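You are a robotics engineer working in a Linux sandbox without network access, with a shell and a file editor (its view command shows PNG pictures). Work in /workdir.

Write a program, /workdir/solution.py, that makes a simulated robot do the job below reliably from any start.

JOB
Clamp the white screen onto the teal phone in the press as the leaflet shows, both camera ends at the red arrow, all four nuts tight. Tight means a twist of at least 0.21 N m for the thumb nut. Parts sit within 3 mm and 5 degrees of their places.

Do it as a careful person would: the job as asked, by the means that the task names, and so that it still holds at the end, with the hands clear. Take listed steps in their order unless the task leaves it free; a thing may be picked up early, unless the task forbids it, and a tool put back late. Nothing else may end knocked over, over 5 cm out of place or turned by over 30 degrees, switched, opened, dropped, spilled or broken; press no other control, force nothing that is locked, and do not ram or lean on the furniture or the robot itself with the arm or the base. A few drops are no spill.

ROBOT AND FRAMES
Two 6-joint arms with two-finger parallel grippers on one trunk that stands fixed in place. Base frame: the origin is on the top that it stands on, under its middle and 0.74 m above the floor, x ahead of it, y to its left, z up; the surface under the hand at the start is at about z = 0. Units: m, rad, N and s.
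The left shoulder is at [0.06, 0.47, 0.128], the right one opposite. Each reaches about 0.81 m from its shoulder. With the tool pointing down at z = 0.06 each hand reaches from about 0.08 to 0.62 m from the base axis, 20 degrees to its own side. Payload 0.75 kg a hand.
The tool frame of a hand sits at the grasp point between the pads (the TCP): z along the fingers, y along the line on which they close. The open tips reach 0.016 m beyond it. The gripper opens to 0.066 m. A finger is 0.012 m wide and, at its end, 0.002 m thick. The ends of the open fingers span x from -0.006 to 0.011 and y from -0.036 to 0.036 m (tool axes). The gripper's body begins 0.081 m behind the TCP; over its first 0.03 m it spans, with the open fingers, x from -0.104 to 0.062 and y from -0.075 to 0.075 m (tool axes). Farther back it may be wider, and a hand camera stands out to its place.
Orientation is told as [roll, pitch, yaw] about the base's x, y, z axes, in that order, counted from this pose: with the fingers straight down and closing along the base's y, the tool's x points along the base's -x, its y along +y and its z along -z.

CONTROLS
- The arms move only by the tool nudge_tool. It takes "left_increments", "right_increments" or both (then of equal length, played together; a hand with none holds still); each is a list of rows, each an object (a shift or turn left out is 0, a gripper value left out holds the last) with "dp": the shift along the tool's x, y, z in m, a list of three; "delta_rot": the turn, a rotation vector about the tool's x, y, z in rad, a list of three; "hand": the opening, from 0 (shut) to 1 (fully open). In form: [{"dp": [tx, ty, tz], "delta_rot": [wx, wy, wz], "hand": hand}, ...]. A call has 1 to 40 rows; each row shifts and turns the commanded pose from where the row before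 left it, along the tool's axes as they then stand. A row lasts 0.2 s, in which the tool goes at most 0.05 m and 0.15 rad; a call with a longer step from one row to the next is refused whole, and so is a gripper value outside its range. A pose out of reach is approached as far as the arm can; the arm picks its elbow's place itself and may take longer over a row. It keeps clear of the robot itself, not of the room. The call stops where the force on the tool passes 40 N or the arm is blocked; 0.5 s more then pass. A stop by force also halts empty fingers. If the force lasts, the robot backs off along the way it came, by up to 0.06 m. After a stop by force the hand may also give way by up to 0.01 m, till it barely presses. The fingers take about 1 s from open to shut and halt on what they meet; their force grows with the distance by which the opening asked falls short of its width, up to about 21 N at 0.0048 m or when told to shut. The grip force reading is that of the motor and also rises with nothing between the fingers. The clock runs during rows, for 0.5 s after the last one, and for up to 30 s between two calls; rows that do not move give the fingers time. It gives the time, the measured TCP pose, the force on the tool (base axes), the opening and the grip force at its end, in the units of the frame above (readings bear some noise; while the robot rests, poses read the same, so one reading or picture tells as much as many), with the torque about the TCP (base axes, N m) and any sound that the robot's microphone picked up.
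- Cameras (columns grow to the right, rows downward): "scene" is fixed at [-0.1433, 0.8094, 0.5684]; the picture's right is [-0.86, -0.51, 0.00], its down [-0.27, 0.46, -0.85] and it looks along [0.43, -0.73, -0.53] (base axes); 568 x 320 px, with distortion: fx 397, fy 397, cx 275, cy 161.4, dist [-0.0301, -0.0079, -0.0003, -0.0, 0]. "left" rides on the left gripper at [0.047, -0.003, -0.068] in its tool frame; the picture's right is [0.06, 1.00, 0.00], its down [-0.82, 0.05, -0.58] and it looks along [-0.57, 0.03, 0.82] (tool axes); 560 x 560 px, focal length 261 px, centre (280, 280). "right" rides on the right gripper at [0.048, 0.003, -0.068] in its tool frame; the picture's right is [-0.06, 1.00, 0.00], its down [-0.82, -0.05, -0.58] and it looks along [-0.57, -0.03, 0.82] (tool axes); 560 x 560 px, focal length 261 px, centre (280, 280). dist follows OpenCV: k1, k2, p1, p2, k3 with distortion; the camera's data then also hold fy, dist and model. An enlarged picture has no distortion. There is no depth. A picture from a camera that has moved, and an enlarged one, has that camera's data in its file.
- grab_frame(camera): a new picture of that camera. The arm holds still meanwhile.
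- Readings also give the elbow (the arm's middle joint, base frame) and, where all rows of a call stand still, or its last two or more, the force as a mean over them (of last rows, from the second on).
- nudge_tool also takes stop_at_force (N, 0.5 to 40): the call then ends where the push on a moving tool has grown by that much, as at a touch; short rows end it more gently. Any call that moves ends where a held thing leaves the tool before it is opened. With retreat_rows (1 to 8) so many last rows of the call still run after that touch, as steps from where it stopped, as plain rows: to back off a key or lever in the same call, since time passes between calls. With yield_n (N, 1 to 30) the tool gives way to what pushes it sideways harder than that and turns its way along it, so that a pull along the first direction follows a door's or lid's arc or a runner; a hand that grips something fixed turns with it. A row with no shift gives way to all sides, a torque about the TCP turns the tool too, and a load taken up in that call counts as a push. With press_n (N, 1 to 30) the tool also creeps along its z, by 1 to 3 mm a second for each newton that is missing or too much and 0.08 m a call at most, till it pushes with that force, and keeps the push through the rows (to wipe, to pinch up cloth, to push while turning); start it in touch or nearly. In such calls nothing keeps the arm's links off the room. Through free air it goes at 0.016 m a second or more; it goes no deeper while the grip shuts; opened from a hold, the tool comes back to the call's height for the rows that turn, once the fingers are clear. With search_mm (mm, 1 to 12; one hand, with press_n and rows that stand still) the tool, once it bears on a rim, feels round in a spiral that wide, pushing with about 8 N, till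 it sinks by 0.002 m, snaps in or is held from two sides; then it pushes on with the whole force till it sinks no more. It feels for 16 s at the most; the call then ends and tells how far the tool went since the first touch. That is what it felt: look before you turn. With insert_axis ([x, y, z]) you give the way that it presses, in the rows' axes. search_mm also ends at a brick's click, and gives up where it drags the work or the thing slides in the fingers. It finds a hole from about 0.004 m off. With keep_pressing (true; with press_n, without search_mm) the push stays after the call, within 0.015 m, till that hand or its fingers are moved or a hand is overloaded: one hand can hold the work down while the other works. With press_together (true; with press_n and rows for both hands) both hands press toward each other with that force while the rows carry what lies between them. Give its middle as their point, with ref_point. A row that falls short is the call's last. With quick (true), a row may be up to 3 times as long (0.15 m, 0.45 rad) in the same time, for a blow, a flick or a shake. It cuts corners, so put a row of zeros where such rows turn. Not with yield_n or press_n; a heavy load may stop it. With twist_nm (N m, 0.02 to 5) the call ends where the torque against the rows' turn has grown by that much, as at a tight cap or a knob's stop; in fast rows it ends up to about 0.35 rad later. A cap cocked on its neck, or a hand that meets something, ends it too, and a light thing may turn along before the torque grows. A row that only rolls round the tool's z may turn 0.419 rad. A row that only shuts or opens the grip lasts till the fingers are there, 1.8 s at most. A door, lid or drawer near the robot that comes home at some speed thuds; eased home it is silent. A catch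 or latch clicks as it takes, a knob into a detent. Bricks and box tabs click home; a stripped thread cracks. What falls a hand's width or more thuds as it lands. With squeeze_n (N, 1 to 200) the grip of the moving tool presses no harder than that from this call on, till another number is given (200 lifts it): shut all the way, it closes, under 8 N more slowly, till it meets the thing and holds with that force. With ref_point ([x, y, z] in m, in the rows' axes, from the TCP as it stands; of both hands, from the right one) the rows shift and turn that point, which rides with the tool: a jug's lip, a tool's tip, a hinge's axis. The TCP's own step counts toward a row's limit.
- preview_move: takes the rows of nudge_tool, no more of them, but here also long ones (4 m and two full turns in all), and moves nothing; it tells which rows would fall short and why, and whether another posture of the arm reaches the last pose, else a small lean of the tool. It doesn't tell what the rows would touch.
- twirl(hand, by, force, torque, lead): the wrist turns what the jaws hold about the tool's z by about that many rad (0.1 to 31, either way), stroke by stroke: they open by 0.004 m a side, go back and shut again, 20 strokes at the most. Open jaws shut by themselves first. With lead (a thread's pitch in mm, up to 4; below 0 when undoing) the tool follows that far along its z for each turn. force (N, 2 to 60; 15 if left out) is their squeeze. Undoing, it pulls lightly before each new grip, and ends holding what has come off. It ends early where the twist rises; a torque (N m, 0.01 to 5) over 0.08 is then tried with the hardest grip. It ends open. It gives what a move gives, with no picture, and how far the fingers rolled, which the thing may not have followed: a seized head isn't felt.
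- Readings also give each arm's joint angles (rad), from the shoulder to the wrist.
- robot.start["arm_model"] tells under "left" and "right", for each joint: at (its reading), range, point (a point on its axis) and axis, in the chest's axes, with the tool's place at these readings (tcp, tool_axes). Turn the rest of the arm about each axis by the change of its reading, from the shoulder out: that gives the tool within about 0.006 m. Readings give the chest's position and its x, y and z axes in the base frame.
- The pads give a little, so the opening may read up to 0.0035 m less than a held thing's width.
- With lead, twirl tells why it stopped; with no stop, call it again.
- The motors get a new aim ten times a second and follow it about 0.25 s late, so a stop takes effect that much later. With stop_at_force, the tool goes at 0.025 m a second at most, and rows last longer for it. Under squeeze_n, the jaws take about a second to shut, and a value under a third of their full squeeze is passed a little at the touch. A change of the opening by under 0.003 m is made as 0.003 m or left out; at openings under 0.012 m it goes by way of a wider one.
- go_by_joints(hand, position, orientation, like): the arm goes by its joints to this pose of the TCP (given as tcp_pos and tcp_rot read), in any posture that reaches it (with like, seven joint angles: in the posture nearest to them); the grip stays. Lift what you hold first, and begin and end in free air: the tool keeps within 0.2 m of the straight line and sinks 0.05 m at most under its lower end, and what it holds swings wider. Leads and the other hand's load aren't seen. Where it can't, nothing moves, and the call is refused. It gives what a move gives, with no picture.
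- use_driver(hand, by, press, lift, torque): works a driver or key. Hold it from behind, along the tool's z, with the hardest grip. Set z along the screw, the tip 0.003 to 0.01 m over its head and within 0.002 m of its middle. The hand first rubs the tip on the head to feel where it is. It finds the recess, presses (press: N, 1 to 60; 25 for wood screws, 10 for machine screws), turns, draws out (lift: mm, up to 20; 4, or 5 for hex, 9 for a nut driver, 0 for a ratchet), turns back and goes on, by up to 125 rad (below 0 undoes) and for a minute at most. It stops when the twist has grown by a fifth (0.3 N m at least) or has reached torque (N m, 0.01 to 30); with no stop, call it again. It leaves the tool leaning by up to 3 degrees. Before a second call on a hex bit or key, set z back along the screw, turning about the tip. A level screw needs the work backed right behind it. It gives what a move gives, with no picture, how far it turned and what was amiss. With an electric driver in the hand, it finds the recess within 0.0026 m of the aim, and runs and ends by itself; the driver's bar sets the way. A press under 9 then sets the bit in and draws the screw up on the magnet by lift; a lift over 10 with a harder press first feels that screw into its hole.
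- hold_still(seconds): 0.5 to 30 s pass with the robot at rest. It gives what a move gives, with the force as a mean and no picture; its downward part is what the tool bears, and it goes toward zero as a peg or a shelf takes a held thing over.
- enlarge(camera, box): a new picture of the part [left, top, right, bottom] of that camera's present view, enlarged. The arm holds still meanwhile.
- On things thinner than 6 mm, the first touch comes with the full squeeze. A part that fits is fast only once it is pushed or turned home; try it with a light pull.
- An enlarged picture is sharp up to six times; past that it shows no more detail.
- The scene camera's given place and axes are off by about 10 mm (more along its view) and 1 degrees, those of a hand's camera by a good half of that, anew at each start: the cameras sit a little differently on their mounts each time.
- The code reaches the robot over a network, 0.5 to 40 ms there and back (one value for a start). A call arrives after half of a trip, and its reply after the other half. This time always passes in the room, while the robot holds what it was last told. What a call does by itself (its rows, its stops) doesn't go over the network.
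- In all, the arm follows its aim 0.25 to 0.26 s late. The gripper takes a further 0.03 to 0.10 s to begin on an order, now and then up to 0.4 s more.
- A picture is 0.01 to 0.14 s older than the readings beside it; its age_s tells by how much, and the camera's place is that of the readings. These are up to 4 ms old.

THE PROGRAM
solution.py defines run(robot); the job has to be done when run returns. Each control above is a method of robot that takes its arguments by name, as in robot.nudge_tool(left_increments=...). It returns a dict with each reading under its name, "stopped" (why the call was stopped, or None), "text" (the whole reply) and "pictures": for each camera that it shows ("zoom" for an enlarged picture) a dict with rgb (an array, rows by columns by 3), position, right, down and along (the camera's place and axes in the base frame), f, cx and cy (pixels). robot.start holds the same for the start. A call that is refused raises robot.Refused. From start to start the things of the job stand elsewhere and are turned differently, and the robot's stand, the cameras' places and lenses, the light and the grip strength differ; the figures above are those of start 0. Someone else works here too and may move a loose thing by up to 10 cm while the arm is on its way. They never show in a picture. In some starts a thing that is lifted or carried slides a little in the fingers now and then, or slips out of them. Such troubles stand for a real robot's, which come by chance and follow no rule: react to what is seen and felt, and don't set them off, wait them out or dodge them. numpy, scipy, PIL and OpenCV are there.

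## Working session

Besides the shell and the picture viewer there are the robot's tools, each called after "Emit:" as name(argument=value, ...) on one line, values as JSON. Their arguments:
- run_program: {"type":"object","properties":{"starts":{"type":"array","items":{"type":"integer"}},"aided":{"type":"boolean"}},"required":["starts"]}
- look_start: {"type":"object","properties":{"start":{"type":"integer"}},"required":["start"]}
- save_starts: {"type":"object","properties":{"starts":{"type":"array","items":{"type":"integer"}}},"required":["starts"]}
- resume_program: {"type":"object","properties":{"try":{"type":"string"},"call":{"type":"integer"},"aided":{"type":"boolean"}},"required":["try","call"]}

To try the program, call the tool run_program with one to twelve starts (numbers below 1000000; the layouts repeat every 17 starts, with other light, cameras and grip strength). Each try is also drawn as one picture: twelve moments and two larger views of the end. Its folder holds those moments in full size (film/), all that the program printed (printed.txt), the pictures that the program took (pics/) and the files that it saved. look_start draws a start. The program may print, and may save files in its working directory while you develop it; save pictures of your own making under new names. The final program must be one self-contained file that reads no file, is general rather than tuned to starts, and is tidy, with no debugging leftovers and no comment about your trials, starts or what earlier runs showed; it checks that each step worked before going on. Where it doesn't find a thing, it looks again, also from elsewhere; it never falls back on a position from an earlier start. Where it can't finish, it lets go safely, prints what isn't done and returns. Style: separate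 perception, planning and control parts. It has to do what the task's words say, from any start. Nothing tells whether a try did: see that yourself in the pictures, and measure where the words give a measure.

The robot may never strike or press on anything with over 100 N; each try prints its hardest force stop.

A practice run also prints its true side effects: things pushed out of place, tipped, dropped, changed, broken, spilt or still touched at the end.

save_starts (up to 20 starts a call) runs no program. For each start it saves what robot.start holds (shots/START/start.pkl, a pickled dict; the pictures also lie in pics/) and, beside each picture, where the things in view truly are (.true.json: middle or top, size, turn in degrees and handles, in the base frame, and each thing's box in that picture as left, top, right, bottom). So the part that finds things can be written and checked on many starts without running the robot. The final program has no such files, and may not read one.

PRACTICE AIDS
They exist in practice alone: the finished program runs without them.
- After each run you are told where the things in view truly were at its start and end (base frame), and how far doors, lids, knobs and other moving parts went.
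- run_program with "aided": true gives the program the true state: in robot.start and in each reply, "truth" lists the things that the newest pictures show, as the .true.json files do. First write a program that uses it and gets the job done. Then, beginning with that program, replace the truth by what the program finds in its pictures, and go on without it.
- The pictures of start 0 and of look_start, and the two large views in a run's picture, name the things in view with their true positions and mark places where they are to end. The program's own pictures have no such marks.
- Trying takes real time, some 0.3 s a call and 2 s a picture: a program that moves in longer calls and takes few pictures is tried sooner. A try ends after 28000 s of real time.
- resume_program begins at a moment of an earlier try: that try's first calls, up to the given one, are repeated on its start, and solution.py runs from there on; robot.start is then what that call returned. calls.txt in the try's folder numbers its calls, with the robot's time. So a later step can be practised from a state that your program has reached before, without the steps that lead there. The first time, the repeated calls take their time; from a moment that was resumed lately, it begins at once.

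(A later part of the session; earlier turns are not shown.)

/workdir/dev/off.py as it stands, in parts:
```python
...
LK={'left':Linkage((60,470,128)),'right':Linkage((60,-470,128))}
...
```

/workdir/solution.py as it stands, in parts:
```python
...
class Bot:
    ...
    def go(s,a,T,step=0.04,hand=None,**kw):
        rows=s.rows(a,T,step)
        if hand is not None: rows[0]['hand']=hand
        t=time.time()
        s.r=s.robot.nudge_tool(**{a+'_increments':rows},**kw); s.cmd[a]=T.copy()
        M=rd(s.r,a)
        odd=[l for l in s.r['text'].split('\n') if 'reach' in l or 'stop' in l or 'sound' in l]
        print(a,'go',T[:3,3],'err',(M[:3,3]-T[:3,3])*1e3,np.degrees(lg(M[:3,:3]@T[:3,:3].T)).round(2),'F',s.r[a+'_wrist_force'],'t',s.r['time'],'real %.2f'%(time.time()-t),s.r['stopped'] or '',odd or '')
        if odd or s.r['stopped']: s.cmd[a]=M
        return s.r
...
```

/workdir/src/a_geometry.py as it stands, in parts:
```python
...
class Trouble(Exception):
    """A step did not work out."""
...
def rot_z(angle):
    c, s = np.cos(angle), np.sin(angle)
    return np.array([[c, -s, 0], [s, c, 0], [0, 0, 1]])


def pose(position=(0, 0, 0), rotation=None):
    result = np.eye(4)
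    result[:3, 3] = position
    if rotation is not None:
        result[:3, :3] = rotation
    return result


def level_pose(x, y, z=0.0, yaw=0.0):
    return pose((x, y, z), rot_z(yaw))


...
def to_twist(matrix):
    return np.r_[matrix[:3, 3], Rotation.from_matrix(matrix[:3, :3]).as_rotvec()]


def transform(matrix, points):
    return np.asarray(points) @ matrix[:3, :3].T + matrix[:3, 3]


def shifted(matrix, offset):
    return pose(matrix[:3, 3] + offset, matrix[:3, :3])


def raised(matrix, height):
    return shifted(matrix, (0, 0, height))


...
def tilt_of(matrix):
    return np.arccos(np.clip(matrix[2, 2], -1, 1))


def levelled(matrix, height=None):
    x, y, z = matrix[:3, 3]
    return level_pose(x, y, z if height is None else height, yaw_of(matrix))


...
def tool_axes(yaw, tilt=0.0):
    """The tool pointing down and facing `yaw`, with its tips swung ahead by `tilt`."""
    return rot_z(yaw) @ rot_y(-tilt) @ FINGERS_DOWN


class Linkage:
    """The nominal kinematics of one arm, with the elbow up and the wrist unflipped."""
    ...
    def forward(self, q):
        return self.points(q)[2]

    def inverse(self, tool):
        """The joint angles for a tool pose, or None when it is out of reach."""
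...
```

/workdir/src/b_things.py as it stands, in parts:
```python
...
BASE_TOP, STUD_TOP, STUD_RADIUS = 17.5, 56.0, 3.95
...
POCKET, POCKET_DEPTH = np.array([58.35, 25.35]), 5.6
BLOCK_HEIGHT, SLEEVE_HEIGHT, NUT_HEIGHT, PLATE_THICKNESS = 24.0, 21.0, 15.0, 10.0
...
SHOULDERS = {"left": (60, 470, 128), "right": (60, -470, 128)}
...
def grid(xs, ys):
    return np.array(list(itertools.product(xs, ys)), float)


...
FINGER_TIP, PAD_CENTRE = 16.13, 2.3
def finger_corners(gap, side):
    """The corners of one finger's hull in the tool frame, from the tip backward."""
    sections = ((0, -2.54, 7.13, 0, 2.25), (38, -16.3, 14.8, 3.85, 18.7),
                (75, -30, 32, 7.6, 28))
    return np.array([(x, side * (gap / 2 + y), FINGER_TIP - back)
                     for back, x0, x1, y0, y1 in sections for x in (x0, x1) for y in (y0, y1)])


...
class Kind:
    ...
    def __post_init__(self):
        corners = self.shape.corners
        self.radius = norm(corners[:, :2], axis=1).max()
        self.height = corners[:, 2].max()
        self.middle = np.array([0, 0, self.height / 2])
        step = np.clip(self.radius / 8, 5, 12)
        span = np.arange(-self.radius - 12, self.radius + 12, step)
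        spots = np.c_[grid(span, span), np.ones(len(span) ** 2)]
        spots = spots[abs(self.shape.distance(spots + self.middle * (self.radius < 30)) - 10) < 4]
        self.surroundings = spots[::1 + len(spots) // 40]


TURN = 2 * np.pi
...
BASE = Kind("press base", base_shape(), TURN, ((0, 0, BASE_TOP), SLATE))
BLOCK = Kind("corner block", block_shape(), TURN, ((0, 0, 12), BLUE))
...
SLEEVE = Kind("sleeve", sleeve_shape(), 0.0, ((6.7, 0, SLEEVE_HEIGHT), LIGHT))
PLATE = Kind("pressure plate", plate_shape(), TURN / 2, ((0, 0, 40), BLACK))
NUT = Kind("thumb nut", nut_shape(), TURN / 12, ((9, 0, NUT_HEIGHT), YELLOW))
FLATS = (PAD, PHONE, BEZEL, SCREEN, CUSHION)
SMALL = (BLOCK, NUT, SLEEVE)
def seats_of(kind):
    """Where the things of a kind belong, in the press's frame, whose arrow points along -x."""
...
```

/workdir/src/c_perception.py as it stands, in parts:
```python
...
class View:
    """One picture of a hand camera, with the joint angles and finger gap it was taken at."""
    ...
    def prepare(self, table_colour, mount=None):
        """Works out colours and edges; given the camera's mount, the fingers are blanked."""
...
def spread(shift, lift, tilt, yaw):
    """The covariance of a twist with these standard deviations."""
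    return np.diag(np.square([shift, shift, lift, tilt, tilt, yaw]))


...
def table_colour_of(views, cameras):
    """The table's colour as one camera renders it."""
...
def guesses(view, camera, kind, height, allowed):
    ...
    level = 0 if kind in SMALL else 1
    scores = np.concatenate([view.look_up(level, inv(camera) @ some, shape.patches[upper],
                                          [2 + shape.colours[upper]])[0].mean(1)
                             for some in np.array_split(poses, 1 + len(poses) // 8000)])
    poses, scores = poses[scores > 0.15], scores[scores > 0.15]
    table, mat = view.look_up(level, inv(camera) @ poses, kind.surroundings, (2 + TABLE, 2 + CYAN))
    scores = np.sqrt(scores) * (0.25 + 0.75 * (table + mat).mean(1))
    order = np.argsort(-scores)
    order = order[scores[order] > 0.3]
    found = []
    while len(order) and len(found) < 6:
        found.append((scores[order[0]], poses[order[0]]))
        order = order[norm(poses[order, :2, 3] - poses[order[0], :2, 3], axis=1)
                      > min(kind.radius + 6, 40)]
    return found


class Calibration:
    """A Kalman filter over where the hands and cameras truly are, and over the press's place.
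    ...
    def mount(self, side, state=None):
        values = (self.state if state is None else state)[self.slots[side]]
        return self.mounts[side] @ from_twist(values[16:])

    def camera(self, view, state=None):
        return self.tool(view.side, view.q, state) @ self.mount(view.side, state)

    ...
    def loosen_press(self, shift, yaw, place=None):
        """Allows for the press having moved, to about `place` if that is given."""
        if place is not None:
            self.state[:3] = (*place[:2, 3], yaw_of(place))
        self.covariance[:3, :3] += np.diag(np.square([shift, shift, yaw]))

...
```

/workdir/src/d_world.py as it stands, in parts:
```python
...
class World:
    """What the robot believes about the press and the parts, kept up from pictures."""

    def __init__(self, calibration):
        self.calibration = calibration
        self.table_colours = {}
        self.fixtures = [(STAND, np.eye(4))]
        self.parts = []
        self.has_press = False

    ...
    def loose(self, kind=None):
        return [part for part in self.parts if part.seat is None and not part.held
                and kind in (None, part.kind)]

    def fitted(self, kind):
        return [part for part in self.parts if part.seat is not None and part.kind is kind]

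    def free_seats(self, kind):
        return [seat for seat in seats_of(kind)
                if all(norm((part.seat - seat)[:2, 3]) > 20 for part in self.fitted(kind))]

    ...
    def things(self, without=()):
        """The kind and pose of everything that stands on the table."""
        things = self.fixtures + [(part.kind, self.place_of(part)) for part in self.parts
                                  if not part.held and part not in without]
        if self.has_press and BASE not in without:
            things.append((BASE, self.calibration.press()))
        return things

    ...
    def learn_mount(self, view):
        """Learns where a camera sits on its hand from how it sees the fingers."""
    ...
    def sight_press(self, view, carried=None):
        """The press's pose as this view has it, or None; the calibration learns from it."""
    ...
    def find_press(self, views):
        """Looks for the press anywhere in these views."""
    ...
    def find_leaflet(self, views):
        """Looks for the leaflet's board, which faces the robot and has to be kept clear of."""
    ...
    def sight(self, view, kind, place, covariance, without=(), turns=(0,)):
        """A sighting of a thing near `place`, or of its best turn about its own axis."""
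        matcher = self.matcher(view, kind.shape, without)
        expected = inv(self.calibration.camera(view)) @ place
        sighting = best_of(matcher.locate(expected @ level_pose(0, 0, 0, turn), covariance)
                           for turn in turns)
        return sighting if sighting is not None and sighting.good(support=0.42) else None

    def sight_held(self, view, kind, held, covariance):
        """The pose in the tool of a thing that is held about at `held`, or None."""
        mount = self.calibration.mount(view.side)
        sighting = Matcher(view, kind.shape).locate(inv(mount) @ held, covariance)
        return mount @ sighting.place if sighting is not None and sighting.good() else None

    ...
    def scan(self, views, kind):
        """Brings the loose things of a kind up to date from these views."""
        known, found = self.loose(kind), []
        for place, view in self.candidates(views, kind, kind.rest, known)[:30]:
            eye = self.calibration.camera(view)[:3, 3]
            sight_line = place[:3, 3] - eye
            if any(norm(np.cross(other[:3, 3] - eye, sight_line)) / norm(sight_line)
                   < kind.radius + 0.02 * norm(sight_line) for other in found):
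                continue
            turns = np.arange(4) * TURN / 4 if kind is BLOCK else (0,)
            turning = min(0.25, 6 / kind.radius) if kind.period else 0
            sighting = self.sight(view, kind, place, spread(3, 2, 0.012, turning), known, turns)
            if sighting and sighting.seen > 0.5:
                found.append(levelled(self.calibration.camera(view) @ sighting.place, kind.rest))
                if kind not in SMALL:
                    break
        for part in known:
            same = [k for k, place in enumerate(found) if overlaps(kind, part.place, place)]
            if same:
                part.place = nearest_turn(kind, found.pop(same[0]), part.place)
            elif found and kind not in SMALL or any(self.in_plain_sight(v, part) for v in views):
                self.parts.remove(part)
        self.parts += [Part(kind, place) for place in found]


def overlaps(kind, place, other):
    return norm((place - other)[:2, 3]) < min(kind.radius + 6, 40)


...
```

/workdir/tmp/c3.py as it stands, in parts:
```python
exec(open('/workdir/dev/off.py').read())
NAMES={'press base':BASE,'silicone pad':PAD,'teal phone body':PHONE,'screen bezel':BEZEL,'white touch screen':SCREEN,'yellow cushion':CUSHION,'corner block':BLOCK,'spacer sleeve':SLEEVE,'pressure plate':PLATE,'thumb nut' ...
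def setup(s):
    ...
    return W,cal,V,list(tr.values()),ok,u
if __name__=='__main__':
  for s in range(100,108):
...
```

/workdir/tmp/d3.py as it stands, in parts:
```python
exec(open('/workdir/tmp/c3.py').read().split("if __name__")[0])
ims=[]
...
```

```bash
cd /workdir && python - <<'E'
p='src/c_perception.py';s=open(p).read()
s=s.replace("order = order[scores[order] > 0.3]","order = order[scores[order] > (0.6 if kind in SMALL else 0.3)]")
open(p,'w').write(s)
p='src/d_world.py';s=open(p).read()
s=s.replace('''                found.append(levelled(self.calibration.camera(view) @ sighting.place, kind.rest))
''','''                place = levelled(self.calibration.camera(view) @ sighting.place, kind.rest)
                if not any(overlaps(kind, other, place) for other in found):
                    found.append(place)
''')
open(p,'w').write(s)
E
cat > src/e_planning.py <<'E'


# ======================================================================================
# Planning
# ======================================================================================

WIDE_OPEN = 66.0
TRAVEL_HEIGHT = 72.0


@dataclass
class Grip:
    """How a kind is held.

    `spots` are the places between the pads with the way the hand faces, `tips` the height of
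    the fingertips over the thing's bottom, `spare` how much wider than the thing the fingers
    open, and `entry` how far over its seat it first meets what guides it in.
    """
    width: float
    spots: list
    tips: float
    spare: float
    squeeze: float
    entry: float
    tilts: tuple = (0, 6, -6, 12, -12, 18, -18, 24, -24, 30)


def flat_grip(kind, squeeze):
    walls = BASE_TOP - POCKET_DEPTH + BLOCK_HEIGHT
    return Grip(58, [(0, 0, 0), (0, 0, np.pi)], -2.0, 8, squeeze, walls - seats_of(kind)[0][2, 3])


GRIPS = {
    BLOCK: Grip(24, [(8, 0, 0), (8, 0, np.pi), (0, 8, np.pi / 2), (0, 8, -np.pi / 2)],
                11.0, 14, 200, POCKET_DEPTH),
    SLEEVE: Grip(17.9, [(0, 0, k * TURN / 12) for k in range(12)], 10.0, 16, 200,
                 STUD_TOP - BASE_TOP),
    NUT: Grip(27, [(0, 0, (k + 0.5) * TURN / 12) for k in range(12)], 5.5, 14, 200, 7.5),
    PLATE: Grip(18, [(0, 0, 0), (0, 0, np.pi)], 18.0, 20, 200, STUD_TOP - BASE_TOP - SLEEVE_HEIGHT),
    **{kind: flat_grip(kind, 12) for kind in FLATS},
}


def grasps(kind, tilt):
    """The tool's poses in a thing's frame that hold it with this tilt."""
    grip = GRIPS[kind]
    contact = (PAD_CENTRE, 0, FINGER_TIP - min(kind.height - grip.tips, 14) / 2)
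    for x, y, facing in grip.spots:
        axes = tool_axes(facing, tilt)
        lowest = transform(pose(rotation=axes), finger_corners(0, 1))[:, 2].min()
        yield pose((*((x, y) - (axes @ contact)[:2]), grip.tips - lowest), axes)


def turns_of(kind, place):
    """All poses in which a thing looks as it does at `place`."""
    count = round(TURN / kind.period) if kind.period else 12
    return [place @ level_pose(0, 0, 0, k * TURN / count) for k in range(count)]


def box_points(x0, x1, half_y, z0, z1):
    return np.array(list(itertools.product(np.linspace(x0, x1, 4), np.linspace(-half_y, half_y, 5),
                                           np.linspace(z0, z1, 3))))


def finger_points():
    """Points all over the hull of one shut finger."""
    sections = finger_corners(0, 1).reshape(3, 4, 3)[:, [0, 1, 3, 2]]
    points = []
    for back in (0, 3, 6, 10, 14, 19, 24, 30, 38, 48, 60, 75):
        share = np.interp(back, (0, 38, 75), (0, 1, 2))
        k = min(int(share), 1)
        ring = sections[k] + (share - k) * (sections[k + 1] - sections[k])
        for start, end in zip(ring, np.roll(ring, 1, 0)):
            points += list(np.linspace(start, end, int(norm(end - start) / 6) + 2)[:-1])
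    return np.array(points)


FINGER_POINTS = finger_points()
BODY_POINTS = np.vstack([box_points(-35, 35, 75, -130, -81), box_points(-104, -30, 30, -111, -81),
                         box_points(-130, -30, 30, -165, -105), box_points(30, 62, 24, -111, -58),
                         box_points(-40, 40, 40, -230, -130)])
BODY_MARGIN = 8.0


@dataclass
class Transfer:
    """One arm takes a part with `grasp`, the tool's pose in the part, to the pose `goal`.

    With `seat` given, that is the goal in the press's frame; otherwise it lies on the table.
    """
    cost: float
    side: str
    part: Part
    grasp: np.ndarray
    goal: np.ndarray
    seat: np.ndarray = None


class Planner:
    """Chooses arms, grasps and ways that are within reach and clear of everything known."""

    def __init__(self, world):
        self.world, self.calibration = world, world.calibration

    def clearance(self, tool, gap, without=(), carried=None):
        """The least distance of the hand, and of what it carries, from the things around."""
        finger = FINGER_POINTS + (0, gap / 2, 0)
        points = [finger, finger * (1, -1, 1), BODY_POINTS]
        margins = [np.zeros(2 * len(finger)), np.full(len(BODY_POINTS), BODY_MARGIN)]
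        if carried:
            kind, held = carried
            points.append(transform(held, kind.outline))
            margins.append(np.zeros(len(kind.outline)))
        points, margins = transform(tool, np.vstack(points)), np.concatenate(margins)
        least = 30.0
        for kind, place in self.world.things(without):
            local = transform(inv(place), points)
            near = (norm(local[:, :2], axis=1) < kind.radius + 30) & (local[:, 2] < kind.height + 30)
            if near.any():
                least = min(least, (kind.shape.distance(local[near]) - margins[near]).min())
        return least

    def strain(self, side, tool):
        """How awkward a pose is for an arm; infinite when it cannot be had."""
        q = self.calibration.joints(side, tool)
        if q is None or (q < Linkage.LOW + 0.1).any() or (q > Linkage.HIGH - 0.1).any():
            return np.inf
        bend = q[2] - Linkage.ELBOW_BEND
        if bend < 0.35 or q[4] < 0.3:
            return np.inf
        return 4 * max(0, 0.8 - bend) ** 2 + 0.04 * q[5] ** 2 + max(0, abs(q[5]) - 2.5)

    def descent_cost(self, side, tool, rise, gap, without):
        """The cost of coming straight down to a pose from `rise` above it."""
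        cost = max(self.strain(side, raised(tool, height)) for height in (0, rise))
        if cost == np.inf:
            return cost
        room = self.clearance(tool, gap, without)
        if room < 1.0 or self.clearance(raised(tool, rise), WIDE_OPEN, without) < 1.0:
            return np.inf
        return cost + 0.25 * max(0, 4.5 - room) ** 2

    def transfer(self, parts, goals, sides=("left", "right")):
        """The best way to bring any of these parts to any of these poses, or None."""
        kind = parts[0].kind
        grip, best, known = GRIPS[kind], None, {}

        def cost_at(side, place, grasp, gap, without):
            tool = place @ grasp
            key = side, (tool.round(2) + 0.0).tobytes()
            if key not in known:
                known[key] = self.descent_cost(side, tool, self.rise(kind, place), gap, without)
            return known[key]

        for tilt in np.radians(grip.tilts):
            leaning = 6 * tilt ** 2
            if best and best.cost < leaning:
                break
            for side, grasp in itertools.product(sides, grasps(kind, tilt)):
                take, part = min(((cost_at(side, p.place, grasp, grip.width + grip.spare, [p]), p)
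                                  for p in parts), key=lambda entry: entry[0])
                if take == np.inf:
                    continue
                for goal in (turn for goal in goals for turn in turns_of(kind, goal)):
                    cost = leaning + take + cost_at(side, goal, grasp, grip.width + 6, [part])
                    if cost < (best.cost if best else np.inf):
                        best = Transfer(cost, side, part, grasp, goal)
        return best

    def rise(self, kind, place):
        """How far over a pose a thing of this kind travels."""
        height = TRAVEL_HEIGHT + (28 if self.world.fitted(PLATE) else 0)
        return max(height - place[2, 3], 25)

    def fitting(self, parts, seats, sides=("left", "right")):
        """The next transfer toward a seat: straight there, or to where the other arm takes over."""
        press = self.calibration.press()
        goals = [press @ seat for seat in seats]
        direct = self.transfer(parts, goals, sides)
        if direct is None or direct.cost > 2.2:
            by_table = self.hand_over(parts, goals, sides)
            if by_table and (direct is None or by_table.cost + 1.5 < direct.cost):
                return by_table
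        if direct:
            direct.seat = inv(press) @ direct.goal
        return direct

    def free_spots(self, part, near):
        """Places on the table with room all round for a part and the fingers, nearest first."""
        spots = grid(range(120, 500, 20), range(-420, 421, 20))
        spots = spots[np.argsort(norm(spots - near, axis=1))]
        room = np.full(len(spots), np.inf)
        for kind, place in self.world.things([part]):
            local = transform(inv(place), np.c_[spots, np.full(len(spots), kind.rest + 1)])
            room = np.minimum(room, kind.shape.distance(local) - (25 if kind in FLATS else 0))
        return spots[room > part.kind.radius + 22]

    def hand_over(self, parts, goals, sides):
        """A transfer to a spot on the table from which one of `sides` reaches a goal well."""
        kind, best = parts[0].kind, None
        for side in sides:
            other = "left" if side == "right" else "right"
            part = min(parts, key=lambda p: norm(p.place[:2, 3] - SHOULDERS[side][:2]))
            spots = self.free_spots(part, (220, 0))
            reach = np.maximum(*(norm(spots - shoulder[:2], axis=1) for shoulder in SHOULDERS.values()))
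            turns = np.arange(4) * TURN / 8 if kind not in SMALL else (0,)
            for spot, turn in itertools.product(spots[np.argsort(np.maximum(reach, 550),
                                                                 kind="stable")][:3], turns):
                place = level_pose(*spot, 0, turn)
                first = self.transfer([part], [place], [other])
                if first is None:
                    continue
                before, part.place = part.place, first.goal
                second = self.transfer([part], goals, [side])
                part.place = before
                if second and (best is None or first.cost + second.cost < best.cost):
                    first.cost += second.cost
                    best = first
        return best

    def route(self, side, start, end, gap, carried=None):
        """Joint angles along a clear way from one posture to another, or None."""
        linkage = self.calibration.linkages[side]

        def leg(a, b):
            heights = [linkage.forward(q)[2, 3] for q in (a, b)]
            travel = max(abs(b - a).max() / 0.09, abs(b - a)[0] / 0.06, 1)
            path = []
            for share in np.linspace(0, 1, int(np.ceil(travel)) + 1)[1:]:
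                q = a + share * (b - a)
                tool = linkage.forward(q)
                sag = np.interp(share, (0, 1), heights) - tool[2, 3]
                level = linkage.inverse(raised(tool, sag)) if sag > 0 else None
                path.append(q if level is None else level)
            return path

        def lifted(q, height):
            tool = linkage.forward(q)
            inward = np.r_[linkage.shoulder[:2] - tool[:2, 3], 0] / 600
            for pull in range(0, 200, 20):
                higher = linkage.inverse(shifted(raised(tool, height), pull * inward))
                if higher is not None and higher[2] > 0.55:
                    return higher
            return q

        def room(q):
            return self.clearance(self.calibration.tool(side, q), gap, (), carried)

        needed = min(8.0, room(start) - 1, room(end) - 1)
        turn = np.clip((start[0] + end[0]) / 2, -1, 1)
        inner = linkage.inverse(pose(linkage.shoulder + rot_z(turn) @ (260, 0, 90), tool_axes(turn)))
        for stops in ([], *([lifted(start, h), lifted(end, h)] for h in (35, 90)),
                      [lifted(start, 50), inner, lifted(end, 50)]):
            stops = [start, *stops, end]
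            path = [q for a, b in zip(stops, stops[1:]) for q in leg(a, b)]
            if all(room(q) >= needed for q in path):
                return path
        return None

    def viewpoint(self, side, target, distance, swing=0.0, tilt=0.0, carried=None):
        """Joint angles at which the camera sees a point below its fingertips, or None.

        The hand faces away from its shoulder, but for `swing`.
        """
        away = np.subtract(target, SHOULDERS[side])
        eye = self.calibration.mount(side)[:3, 3]
        for more, ahead in itertools.product((0, 0.2, 0.4), (0.22, 0.4)):
            axes = tool_axes(np.arctan2(away[1], away[0]) + swing, tilt + more)
            tool = pose(target - axes @ (eye + distance * np.array([-np.sin(ahead), 0, np.cos(ahead)])),
                        axes)
            if self.strain(side, tool) < np.inf and self.clearance(tool, WIDE_OPEN, (), carried) > 15:
                return self.calibration.joints(side, tool)
        return None

    def outlook(self, side, bearing, radius, height, tilt):
        """Joint angles with the tool at a bearing toward the other arm, in degrees like `tilt`."""
        turn = np.radians(bearing if side == "right" else -bearing)
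        spot = (*SHOULDERS[side][:2], height) + rot_z(turn) @ (radius, 0, 0)
        return self.calibration.linkages[side].inverse(pose(spot, tool_axes(turn, np.radians(tilt))))
E
cat > src/f_control.py <<'E'


# ======================================================================================
# Control
# ======================================================================================

def tool_reading(reply, side):
    turn = Rotation.from_euler("xyz", reply[side + "_tcp_rot"]).as_matrix()
    return pose(1000 * np.array(reply[side + "_tcp_pos"]), turn @ FINGERS_DOWN)


def camera_reading(picture):
    left, _, right = np.linalg.svd(np.c_[picture["right"], picture["down"], picture["along"]])
    return pose(1000 * np.array(picture["position"]), left @ right)


class Stopped(Trouble):
    """A move ended early."""


class Arm:
    """Moves one arm to true poses, making up for how far its soft joints trail their aim."""

    DOWNWARD_LEAD = np.array([0, 0.008, 0.004, 0, -0.002, 0])

    def __init__(self, robot, side, calibration):
        self.robot, self.side, self.calibration = robot, side, calibration
        self.linkage = calibration.linkages[side]
        self.reply = self.q = self.gap = None
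        self.read(robot.start)
        self.aim = self.linkage.forward(self.q)
        self.lead = self.DOWNWARD_LEAD

    def read(self, reply):
        self.reply = reply
        self.q = self.linkage.inverse(tool_reading(reply, self.side))
        self.gap = 1000 * reply[self.side + "_finger_gap"]

    def tool(self):
        return self.calibration.tool(self.side, self.q)

    def joints(self, tool):
        q = self.calibration.joints(self.side, tool)
        if q is None:
            raise Trouble(f"a pose is out of the {self.side} arm's reach")
        return q

    def send(self, rows, **options):
        """Plays rows; after a stop the robot takes the pose that it has reached as its aim."""
        for first in range(0, len(rows), 40):
            self.read(self.robot.nudge_tool(**{self.side + "_increments": rows[first:first + 40]},
                                            **options))
            if self.reply["stopped"] or "out of reach" in self.reply["text"]:
                self.aim = self.linkage.forward(self.q)
                raise Stopped(self.reply["stopped"] or "the arm fell short")

    def rows_to(self, aim, step):
        shift, turn = aim[:3, 3] - self.aim[:3, 3], to_twist(inv(self.aim) @ aim)[3:]
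        count = int(np.ceil(max(norm(shift) / step, norm(turn) / 0.14, 1)))
        axes = [self.aim[:3, :3] @ cv2.Rodrigues(turn * k / count)[0] for k in range(count)]
        self.aim = aim
        return [{"dp": (shift @ axis / count / 1000).tolist(), "delta_rot": (turn / count).tolist()}
                for axis in axes]

    def follow(self, path, step=45.0, gap=None, **options):
        """Aims at each of these joint angles in turn and comes to rest."""
        rows = [row for q in path for row in self.rows_to(self.linkage.forward(q), step)] + [{}]
        if gap is not None:
            rows[0]["hand"] = gap / WIDE_OPEN
        self.send(rows, **options)

    def lower(self, tool, step=12.0, gap=None, **options):
        """Goes straight to a pose from above."""
        self.follow([self.joints(tool) + self.lead], step, gap, **options)

    def learn_lead(self):
        """Notes how far the joints trail their aim after coming down through free air."""
        self.lead = self.linkage.inverse(self.aim) - self.q

    def lift(self, height, step=20.0, gap=None):
        """Goes straight up by about that much, as far as the arm reaches."""
        for share in (1, 0.8, 0.6, 0.4):
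            q = self.linkage.inverse(raised(self.aim, share * height + 8))
            if q is not None and q[2] > Linkage.ELBOW_BEND + 0.15:
                return self.follow([q], step, gap)
        raise Trouble(f"the {self.side} arm cannot lift its hand")

    def set_gap(self, gap, **options):
        self.send([{"hand": float(np.clip(gap / WIDE_OPEN, 0, 1))}, {}], **options)

    def picture(self, box=None):
        """A view from the hand's camera at rest, enlarged to a box of pixels if one is given."""
        self.send([{}])
        if box is None:
            picture = self.robot.grab_frame(camera=self.side)["pictures"][self.side]
        else:
            picture = self.robot.enlarge(camera=self.side, box=box)["pictures"]["zoom"]
        return View(picture, self.side, self.q, self.gap)
E
python - <<'E'
p='/workdir/src/b_things.py';s=open(p).read()
s=s.replace('''        self.surroundings = spots[::1 + len(spots) // 40]
''','''        self.surroundings = spots[::1 + len(spots) // 40]
        self.outline = np.r_[corners, self.shape.edges[::2, :3]]
''')
open(p,'w').write(s)
E
cat > src/g_job.py <<'E'


# ======================================================================================
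# The job
# ======================================================================================

OUTLOOKS = ((15, 360, 250, -5), (50, 380, 250, 0), (78, 330, 250, -10), (70, 160, 220, -20),
            (10, 160, 220, -20))
PARKED = (-5, 250, 220, 0)
PRESS_VIEWS = ((230, 0.0, 0.0), (210, 1.3, 0.0), (210, 2.4, 0.1), (250, 0.0, 0.4),
               (210, -1.3, 0.0), (210, -2.4, 0.1), (190, 0.5, 0.2))


class Job:
    def __init__(self, robot):
        start = robot.start
        self.robot = robot
        self.lenses = {side: start["pictures"][side] for side in SHOULDERS}
        self.calibration = Calibration(
            {side: Linkage(shoulder) for side, shoulder in SHOULDERS.items()},
            {side: inv(tool_reading(start, side)) @ camera_reading(lens)
             for side, lens in self.lenses.items()})
        self.world = World(self.calibration)
        self.planner = Planner(self.world)
        self.arms = {side: Arm(robot, side, self.calibration) for side in SHOULDERS}
        self.parked = set()
        self.carried = None

    # ---- Getting about and looking ----------------------------------------------------

    def travel(self, arm, q, gap=None):
        for other in self.arms.values():
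            if other is not arm:
                self.park(other)
        self.parked.discard(arm)
        self.move(arm, q, gap)

    def move(self, arm, q, gap=None):
        path = self.planner.route(arm.side, arm.q, q, max(arm.gap, gap or 0), self.carried)
        if path is None:
            raise Trouble(f"the {arm.side} arm has no clear way")
        arm.follow(path, gap=gap)
        arm.lead = arm.DOWNWARD_LEAD

    def park(self, arm):
        if arm not in self.parked:
            self.move(arm, self.planner.outlook(arm.side, *PARKED))
            self.parked.add(arm)

    def look(self, arm, points=None):
        """A view, enlarged about these points of the base frame if any are given."""
        box = None
        if points is not None:
            lens = self.lenses[arm.side]
            seen = transform(inv(arm.tool() @ self.calibration.mount(arm.side)), points)
            pixels = seen[:, :2] / seen[:, 2:].clip(10) * lens["f"] + (lens["cx"], lens["cy"])
            full = lens["rgb"].shape[0]
            size = int(max(np.ptp(pixels, axis=0).max() + 40, full / 4))
            if size < 0.85 * full:
                corner = (pixels.min(0) + pixels.max(0) - size) / 2
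                left, top = corner.clip(0, full - size).astype(int).tolist()
                box = [left, top, left + size, top + size]
        return self.world.prepare(arm.picture(box))

    def survey(self):
        """Calibrates both arms against the press, and maps the table."""
        world, views = self.world, []
        for arm in self.arms.values():
            own = []
            for outlook in OUTLOOKS:
                self.travel(arm, self.planner.outlook(arm.side, *outlook))
                own.append(arm.picture())
            world.table_colours[arm.side] = table_colour_of(
                own, [self.calibration.camera(view) for view in own])
            for view in own[:3]:
                world.learn_mount(view)
            views += [world.prepare(view) for view in own]
        if not world.find_press(views):
            raise Trouble("the press is not to be seen")
        missed = [view for view in views if world.sight_press(view) is None]
        for view in missed:
            world.sight_press(view)
        world.find_leaflet(views)
        for arm in reversed(self.arms.values()):
            for distance, swing, tilt in PRESS_VIEWS:
                q = self.planner.viewpoint(arm.side, transform(self.calibration.press(), BASE.middle),
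                                           distance, swing, tilt)
                if q is not None:
                    self.travel(arm, q)
                    views.append(self.look(arm))
                    world.sight_press(views[-1])
        world.find_leaflet(views)
        for kind in (PLATE, *FLATS, *SMALL):
            world.scan(views, kind)

    # ---- Taking and putting -----------------------------------------------------------

    def take(self, arm, plan):
        """Picks the plan's part up; False if it turned out to lie elsewhere."""
        world, part = self.world, plan.part
        kind, grip, planned = part.kind, GRIPS[part.kind], part.place
        rise = self.planner.rise(kind, part.place)
        self.travel(arm, arm.joints(raised(part.place @ plan.grasp, rise)), WIDE_OPEN)
        view = self.look(arm)
        for other in {kind, *SMALL}:
            world.scan([view], other)
        change = to_twist(inv(planned) @ part.place)
        if part not in world.parts or norm(change[:2]) > 12 or abs(change[5]) > 0.3:
            return False
        arm.lower(raised(part.place @ plan.grasp, kind.height - grip.tips + 12))
        arm.learn_lead()
        view = self.look(arm, transform(part.place, kind.outline))
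        sighting = world.sight(view, kind, part.place,
                               spread(2, 1.5, 0.012, min(0.08, 2 / kind.radius) * (kind.period > 0)),
                               [part])
        if sighting is None:
            world.scan([self.look(arm)], kind)
            arm.lift(rise / 2)
            return False
        part.place = levelled(self.calibration.camera(view) @ sighting.place)
        target = part.place @ plan.grasp
        arm.set_gap(grip.width + grip.spare)
        arm.lower(target, 6.0)
        note("take", kind.name, show(sighting), "at", part.place[:3, 3], "err", error(arm.tool(), target))
        held = inv(arm.tool()) @ part.place
        arm.set_gap(0, squeeze_n=grip.squeeze)
        note("gap", arm.gap)
        if not grip.width - 5 < arm.gap < grip.width + 2.5:
            arm.set_gap(grip.width + grip.spare)
            arm.lift(rise)
            raise Trouble(f"the fingers did not close on the {kind.name}")
        part.held = True
        self.carried = kind, shifted(held, (0, -(held @ np.r_[0, 0, 0, 1] - inv(plan.grasp)[:, 3])[1], 0))
        arm.lift(rise)
        return True

    def check_hold(self, arm):
        """Measures how the carried thing sits in the fingers."""
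        kind, held = self.carried
        view = self.look(arm, transform(arm.tool() @ held, kind.outline))
        spin = min(0.06, 2 / kind.radius) * (kind.period > 0)
        for covariance in (spread(1.5, 1.5, 0.025, spin), spread(4, 4, 0.12, 2 * spin)):
            seen = self.world.sight_held(view, kind, held, covariance)
            if seen is not None:
                note("hold", error(seen, held))
                self.carried = kind, seen
                return view
        raise Trouble(f"the {kind.name} is not to be seen in the fingers")

    def fit(self, arm, plan):
        """Puts the carried part into its seat."""
        world, part, seat = self.world, plan.part, plan.seat
        kind, grip = part.kind, GRIPS[part.kind]
        self.check_hold(arm)
        press = self.calibration.press()
        rise = self.planner.rise(kind, seat)
        self.travel(arm, arm.joints(raised(press @ seat @ inv(self.carried[1]), rise)))
        seen = world.sight_press(self.look(arm), self.carried)
        note("press", seen is not None and error(seen, press))
        press = self.calibration.press() if seen is None else seen
        ready = max(grip.entry, 0) + 8
        arm.lower(raised(press @ seat @ inv(self.carried[1]), ready))
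        for attempt in range(6):
            arm.learn_lead()
            self.check_hold(arm)
            seen = world.sight_press(self.look(arm), self.carried)
            note("press", seen is not None and error(seen, press))
            press = press if seen is None else seen
            target = press @ seat @ inv(self.carried[1])
            note("ready", error(arm.tool(), target))
            arm.lower(raised(target, -3 if kind in (BLOCK, SLEEVE, PLATE) else 4 if kind is NUT else 1.5), 5.0)
            miss = error(arm.tool(), target)
            note("down", miss, arm.reply[arm.side + "_wrist_force"])
            if kind in FLATS and miss[2] < 5.5 or miss[2] < (6.5 if kind is NUT else 2.8):
                break
            arm.lift(ready + 10 - miss[2])
            arm.lower(raised(target, ready))
        else:
            raise Trouble(f"the {kind.name} does not go into its seat")
        self.release(arm, plan)
        part.seat = seat
        self.calibration.loosen_press(0.3, 0.002)
        arm.lift(rise)

    def release(self, arm, plan):
        arm.set_gap(GRIPS[plan.part.kind].width + 6)
        plan.part.held, self.carried = False, None

    def put_down(self, arm, plan):
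        """Sets the carried part down on the table."""
        kind = plan.part.kind
        self.check_hold(arm)
        target = plan.goal @ inv(self.carried[1])
        rise = self.planner.rise(kind, plan.goal)
        self.travel(arm, arm.joints(raised(target, rise)))
        arm.lower(raised(target, 12))
        arm.learn_lead()
        arm.lower(raised(target, -2), 5.0)
        plan.part.place = levelled(arm.tool() @ self.carried[1], 0)
        self.release(arm, plan)
        arm.lift(rise)

    def fit_all(self, kind):
        for _ in range(20):
            seats = self.world.free_seats(kind)
            if not seats:
                return
            parts = self.world.loose(kind)
            if not parts:
                raise Trouble(f"no {kind.name} is to be seen")
            plan = self.planner.fitting(parts, seats)
            if plan is None:
                raise Trouble(f"no arm can bring a {kind.name} to its seat")
            arm = self.arms[plan.side]
            note("PLAN", kind.name, plan.side, "cost %.2f" % plan.cost, "tilt %.0f" % np.degrees(np.pi - tilt_of(plan.grasp)),
                 "seat" if plan.seat is not None else "table", plan.goal[:2, 3])
            if self.take(arm, plan):
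                (self.put_down if plan.seat is None else self.fit)(arm, plan)
                checkpoint(self)

    def work(self):
        if not self.world.has_press:
            self.survey()
            checkpoint(self)
        for kind in (BLOCK, *FLATS, SLEEVE, PLATE):
            self.fit_all(kind)


def run(robot):
    Job(robot).work()
E
cat > dev/hooks.py <<'E'


# ---- development hooks ----
import pickle, io, os, sys, traceback, base64, zlib
np.set_printoptions(precision=2, suppress=True, linewidth=200)
_LOG = []
_STATE = {"calls": 0, "time": 0.0, "out": None}


def note(*args):
    print("[%d %.0fs]" % (_STATE["calls"], _STATE["time"]), *[round(float(a), 2) if isinstance(a, float) else a for a in args], file=_STATE["out"] or sys.stdout, flush=True)


def show(s):
    return 'None' if s is None else 'sup %.2f col %.2f seen %.2f' % (s.support, s.colour, s.seen)


def error(a, b):
    return np.r_[(a - b)[:3, 3], np.degrees(Rotation.from_matrix(a[:3, :3] @ b[:3, :3].T).as_rotvec())]


class _Pickler(pickle.Pickler):
    def persistent_id(self, obj):
        if isinstance(obj, Kind):
            return obj.name
        if isinstance(obj, _Recorder):
            return "robot"
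        if isinstance(obj, type) and obj in (Job, Arm, World, Planner, Calibration, Linkage, Part, Transfer):
            return "class " + obj.__name__
        if isinstance(obj, np.ndarray) and obj.ndim == 3 and obj.dtype == np.uint8:
            return "rgb %d" % obj.shape[0]


def dump_job(job):
    f = io.BytesIO()
    _Pickler(f, 2).dump(job)
    return f.getvalue()


def load_job(data, robot):
    class U(pickle.Unpickler):
        def persistent_load(self, name):
            if name == "robot":
                return robot
            if name.startswith("class "):
                return globals()[name[6:]]
            if name.startswith("rgb "):
                return np.zeros((int(name[4:]),) * 2 + (3,), np.uint8)
            return [k for k in list(globals().values()) if isinstance(k, Kind) and k.name == name][0]
    return U(io.BytesIO(data)).load()


def checkpoint(job):
    if _STATE["out"]:
        open("ck_%d.pkl" % _STATE["calls"], "wb").write(dump_job(job))
    note("checkpoint")


def _slim(r):
    r = dict(r)
    r["pictures"] = {k: {**p, "rgb": cv2.imencode(".png", p["rgb"])[1].tobytes()} for k, p in (r.get("pictures") or {}).items()}
    return r


class _Recorder:
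    def __init__(self, robot):
        self._robot, self.start, self.Refused = robot, robot.start, robot.Refused
        self._file = open("log.pkl", "wb")
        pickle.dump(("start", {}, _slim(robot.start)), self._file)

    def __getattr__(self, name):
        def call(**kw):
            _STATE["calls"] += 1
            r = getattr(self._robot, name)(**kw)
            _STATE["time"] = r.get("time", _STATE["time"])
            if r.get("truth"):
                _STATE["truth"] = r["truth"]
            pickle.dump((name, kw, _slim(r)), self._file)
            self._file.flush()
            odd = [l for l in r["text"].split("\n") if any(w in l for w in ("sound", "reach", "stop", "left the"))]
            if odd or r["stopped"]:
                note("ODD", name, r["stopped"], odd)
            return r
        return call


_RESUME = None


def _main(job):
    job.work()


def run(robot):
    _STATE["out"] = open("out.txt", "w")
    robot = _Recorder(robot)
    began = time.time()
    try:
        if _RESUME:
            _STATE["calls"] = _RESUME[0]
            job = load_job(zlib.decompress(base64.b64decode(_RESUME[1])), robot)
        else:
            job = Job(robot)
        _main(job)
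    except Exception:
        note(traceback.format_exc())
        print(traceback.format_exc().strip().split("\n")[-1])
    note("end; real %.0f s, cpu %.0f s" % (time.time() - began, time.process_time()))
E
cat > build.sh <<'E'
#!/bin/bash
# ./build.sh            dev build      ./build.sh extra.py [ck file]   dev build with an experiment / resume
cd /workdir
cat src/*.py dev/hooks.py > solution.py
[ -n "$1" ] && [ "$1" != - ] && cat "$1" >> solution.py
[ -n "$2" ] && python - "$2" >> solution.py <<'P'
import sys,zlib,base64,re
print('_RESUME = (%s, %r)'%(re.findall(r'ck_(\d+)',sys.argv[1])[0],base64.b64encode(zlib.compress(open(sys.argv[1],'rb').read()))))
P
python -c "exec(open('solution.py').read())" && echo built
E
chmod +x build.sh && ./build.sh
cat > tmp/d5.py <<'E'
exec(open('/workdir/tmp/c3.py').read().split("if __name__")[0].replace("exec(open('/workdir/dev/off.py').read())","exec(open('/workdir/dev/off.py').read())"))
for s in (101,103,106,107):
    W,cal,V,tr,ok,u=setup(s);W.find_leaflet(V);P=Planner(W)
    for kind in (PLATE,*FLATS,*SMALL): W.scan(V,kind)
    print(s,[P.viewpoint(a,transform(cal.press(),BASE.middle),*v) is not None for a in LK for v in PRESS_VIEWS])
    for kind in (BLOCK,*FLATS,SLEEVE,PLATE,NUT):
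        while W.free_seats(kind):
            t0=time.time();p=P.fitting(W.loose(kind),W.free_seats(kind))
            if p is None: print('   NONE',kind.name);break
            print('   %s %s c%.1f t%.0f %s %.1fs;'%(kind.name.split()[-1],p.side[0],p.cost,np.degrees(np.pi-tilt_of(p.grasp)),'' if p.seat is not None else 'TABLE',time.time()-t0),end='')
            p.part.place=p.goal;p.part.seat=p.seat
    print()
E
python tmp/d5.py
```

```text
built
101 [True, True, False, True, False, False, True, True, True, False, True, True, False, True]
   block r c0.0 t0  0.1s;   block l c0.1 t0  0.1s;   block r c0.9 t12  0.3s;   block l c1.1 t18  0.2s;   NONE silicone pad
   phone l c2.2 t12  0.1s;   bezel l c1.1 t12  0.1s;   screen l c1.2 t12  0.1s;   cushion l c1.1 t12  0.1s;   sleeve l c0.0 t0  0.3s;   sleeve r c0.0 t0  0.2s;   sleeve r c0.6 t12  0.7s;   sleeve r c1.9 t30  0.4s;   plate r c0.5 t12  0.1s;   nut l c0.0 t0  0.3s;   nut r c0.0 t0  0.2s;   nut r c0.4 t12  0.5s;   nut l c1.0 t18  0.4s;
103 [True, True, False, True, True, False, True, True, True, True, True, True, True, True]
   block r c0.0 t0  0.1s;   block r c0.2 t0  0.2s;   block r c0.3 t12  0.2s;   block r c0.8 t0 TABLE 1.1s;   block r c0.4 t12  0.2s;   NONE silicone pad
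   phone l c1.8 t6  0.1s;   bezel l c0.7 t6  0.1s;   screen l c0.8 t6  0.1s;   cushion l c0.7 t6  0.1s;   sleeve r c0.0 t0  0.3s;   sleeve r c0.0 t0  0.2s;   sleeve r c0.0 t0  0.2s;   sleeve r c0.6 t12  0.5s;   plate r c0.1 t0  0.0s;   nut r c0.0 t0  0.3s;   nut r c0.0 t0  0.2s;   nut r c0.0 t0  0.1s;   nut r c0.3 t12  0.3s;
106 [True, False, False, True, False, False, True, True, True, True, True, True, True, True]
   block r c0.0 t0  0.1s;   block r c0.0 t0  0.1s;   block r c0.3 t12  0.2s;   block r c0.6 t12  0.1s;   NONE silicone pad
   phone l c3.0 t18  1.6s;   bezel l c1.8 t24  0.1s;   screen l c1.9 t24  0.1s;   cushion l c1.8 t24  0.1s;   sleeve r c0.0 t0  0.4s;   sleeve l c0.0 t0  0.3s;   sleeve r c0.0 t0  0.2s;   sleeve r c0.8 t18  0.4s;   plate r c0.1 t0  0.0s;   nut r c0.0 t0  0.2s;   nut r c0.0 t0  0.2s;   nut r c0.3 t12  0.5s;   nut r c1.0 t18  0.3s;
107 [True, True, True, True, True, True, True, True, True, True, True, True, True, True]
   block r c0.0 t0  0.1s;   block r c0.1 t0  0.2s;   block r c0.2 t0  0.1s;   block r c0.3 t12  0.1s;   NONE silicone pad
   phone l c1.7 t0  0.1s;   bezel l c0.7 t0  0.1s;   screen l c0.7 t0  0.1s;   cushion l c0.7 t0  0.1s;   sleeve r c0.0 t0  0.3s;   sleeve r c0.0 t0  0.2s;   sleeve r c0.0 t0  0.1s;   sleeve l c0.3 t12  0.4s;   plate r c0.0 t0  0.0s;   nut r c0.0 t0  0.3s;   nut r c0.0 t0  0.2s;   nut r c0.1 t6  0.3s;   nut r c0.7 t18  0.4s;
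```

```bash
cd /workdir && python - <<'E'
p='src/e_planning.py';s=open(p).read()
s=s.replace("""                    cost = leaning + take + cost_at(side, goal, grasp, grip.width + 6, [part])
""","""                    cost = leaning + take + cost_at(side, raised(goal, max(0, 4 - grip.tips)), grasp,
                                                    grip.width + 6, [part])
""")
open(p,'w').write(s)
E
./build.sh && python tmp/d5.py | grep -c NONE
```

```text
built
0
```

Emit:
run_program(starts=[9], aided=true)

```text
start 9: the program ran to its end; ended at 181 s after 128 calls; force stops 0; side effects: pr corner3 is still touched; picture: runs/015_start9/film.png
truly, at the start (base frame, m): press base middle [0.236, -0.051, 0.028], turned -83.0 degrees; silicone pad middle [0.254, 0.173, 0.013], turned -67.0 degrees; teal phone body middle [0.196, 0.312, 0.014], turned -67.0 degrees; screen bezel middle [0.335, 0.208, 0.012], turned -67.0 degrees; white touch screen middle [0.277, 0.346, 0.012], turned -67.0 degrees; yellow cushion middle [0.416, 0.242, 0.014], turned -67.0 degrees; corner block middle [0.188, -0.478, 0.012], turned -65.0 degrees; spacer sleeve middle [0.084, -0.143, 0.011], turned -140.0 degrees; corner block middle [0.307, -0.241, 0.012], turned -64.0 degrees; spacer sleeve middle [0.169, -0.258, 0.011], turned -45.0 degrees; corner block middle [0.351, -0.048, 0.012], turned -64.0 degrees; spacer sleeve middle [0.488, -0.138, 0.011], turned -130.0 degrees; corner block middle [0.293, -0.289, 0.012], turned -143.0 degrees; spacer sleeve middle [0.272, -0.455, 0.011], turned 175.0 degrees; pressure plate middle [0.47, -0.29, 0.02], turned -90.0 degrees; thumb nut middle [0.388, -0.135, 0.008], turned -144.0 degrees
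truly, at the end (base frame, m): press base middle [0.236, -0.051, 0.028], turned -83.0 degrees; silicone pad middle [0.254, 0.173, 0.013], turned -67.0 degrees; teal phone body middle [0.196, 0.312, 0.014], turned -67.0 degrees; screen bezel middle [0.335, 0.208, 0.012], turned -67.0 degrees; white touch screen middle [0.277, 0.346, 0.012], turned -67.0 degrees; yellow cushion middle [0.416, 0.242, 0.014], turned -67.0 degrees; corner block middle [0.188, -0.478, 0.012], turned -65.0 degrees; spacer sleeve middle [0.084, -0.143, 0.011], turned -140.0 degrees; corner block middle [0.307, -0.241, 0.012], turned -64.0 degrees; spacer sleeve middle [0.169, -0.258, 0.011], turned -45.0 degrees; corner block middle [0.351, -0.048, 0.012], turned -64.0 degrees; spacer sleeve middle [0.488, -0.138, 0.011], turned -130.0 degrees; corner block middle [0.268, -0.106, 0.036], turned -83.0 degrees; spacer sleeve middle [0.272, -0.455, 0.011], turned 175.0 degrees; pressure plate middle [0.47, -0.29, 0.02], turned -90.0 degrees; thumb nut middle [0.388, -0.135, 0.008], turned -144.0 degrees
<run_path>.Trouble: the corner block does not go into its seat
```

```bash
cd /workdir && cat runs/015_start9/out.txt; tail -5 runs/015_start9/calls.txt | cut -c1-300; ls runs/015_start9/pics | tail -8
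```

```text
[69 114s] checkpoint
[69 114s] PLAN corner block right cost 0.01 tilt 0 seat [ 273.33 -107.09]
[78 142s] take corner block sup 0.99 col 0.62 seen 1.00 at [ 298.3  -290.92   -0.45] err [ 0.82 -0.41 -0.27 -0.19  0.08  0.09]
[79 143s] gap 23.1
[82 145s] hold [-0.5   0.23 -0.79 -0.17 -0.01 -0.48]
[85 148s] press [-0.47  0.29 -0.03  0.01  0.04  0.03]
[88 151s] hold [-0.05 -0.05  0.04  0.14 -0.01  0.01]
[90 152s] press [-0.03  0.25  0.04  0.05 -0.07 -0.04]
[90 152s] ready [ 3.74 -1.66 13.87 -0.41 -0.35 -0.18]
[91 154s] down [ 2.86 -0.05  5.59  0.55 -0.86 -0.16] [3.2, 3.1, 22.4]
[95 156s] hold [ 0.17 -0.33 -0.29  1.02  0.2   0.47]
[97 157s] press [-0.06 -0.1  -0.01  0.02 -0.   -0.02]
[97 157s] ready [-1.82 -2.64  8.78 -0.8  -0.75 -0.63]
[98 158s] down [ 0.42  0.24  5.1   0.37 -0.42  0.23] [1.0, -1.4, 17.5]
[102 161s] hold [ 0.03  0.04 -0.05 -0.09 -0.03 -0.04]
[104 162s] press [-0.03 -0.09 -0.05 -0.06  0.05 -0.02]
[104 162s] ready [-0.9   0.07  9.76 -0.25  0.14 -0.05]
[105 164s] down [ 1.19  3.65  6.4   0.92 -0.49  0.05] [2.5, 5.1, 12.1]
[109 166s] hold [ 0.03  0.   -0.02 -0.01  0.05 -0.02]
[111 167s] press [ 0.37 -0.15  0.    0.01 -0.   -0.  ]
[111 167s] ready [-0.74  0.75 11.05 -0.51  0.36  0.06]
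[112 169s] down [ 0.41  2.53  6.02  0.88 -0.37  0.43] [4.3, 8.0, 12.1]
[116 171s] hold [-0.07  0.05 -0.01 -0.2  -0.19 -0.04]
[118 172s] press [-0.32 -0.05 -0.03  0.01  0.01  0.06]
[118 172s] ready [-0.37 -0.56 14.42  0.31  0.19  0.4 ]
[119 174s] down [ 2.27  2.08  8.74  1.54 -0.83  0.01] [1.4, 1.7, 4.8]
[123 176s] hold [-0.01  0.    0.01 -0.02  0.01 -0.01]
[125 177s] press [ 0.09  0.11 -0.08 -0.06 -0.01 -0.06]
[125 177s] ready [ 0.72 -0.92 13.2   0.02 -0.08 -0.16]
[126 179s] down [ 2.76  2.77  8.86  1.43 -0.81 -0.16] [1.4, 2.2, 6.0]
[128 181s] Traceback (most recent call last):
  File "solution.py", line 1811, in run
    _main(job)
    ~~~~~^^^^^
  File "solution.py", line 1798, in _main
    job.work()
    ~~~~~~~~^^
  File "solution.py", line 1703, in work
    self.fit_all(kind)
    ~~~~~~~~~~~~^^^^^^
  File "solution.py", line 1695, in fit_all
    (self.put_down if plan.seat is None else self.fit)(arm, plan)
    ~~~~~~~~~~~~~~~~~~~~~~~~~~~~~~~~~~~~~~~~~~~~~~~~~~^^^^^^^^^^^
  File "solution.py", line 1656, in fit
    raise Trouble(f"the {kind.name} does not go into its seat")
<run_path>.Trouble: the corner block does not go into its seat

[128 181s] end; real 160 s, cpu 21 s
124 177.3 s nudge_tool
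125 177.3 s grab_frame
126 179.0 s nudge_tool
127 180.1 s nudge_tool
128 181.0 s nudge_tool
137_zoom.json
137_zoom.png
139_right.json
139_right.png
145_zoom.json
145_zoom.png
147_right.json
147_right.png
```

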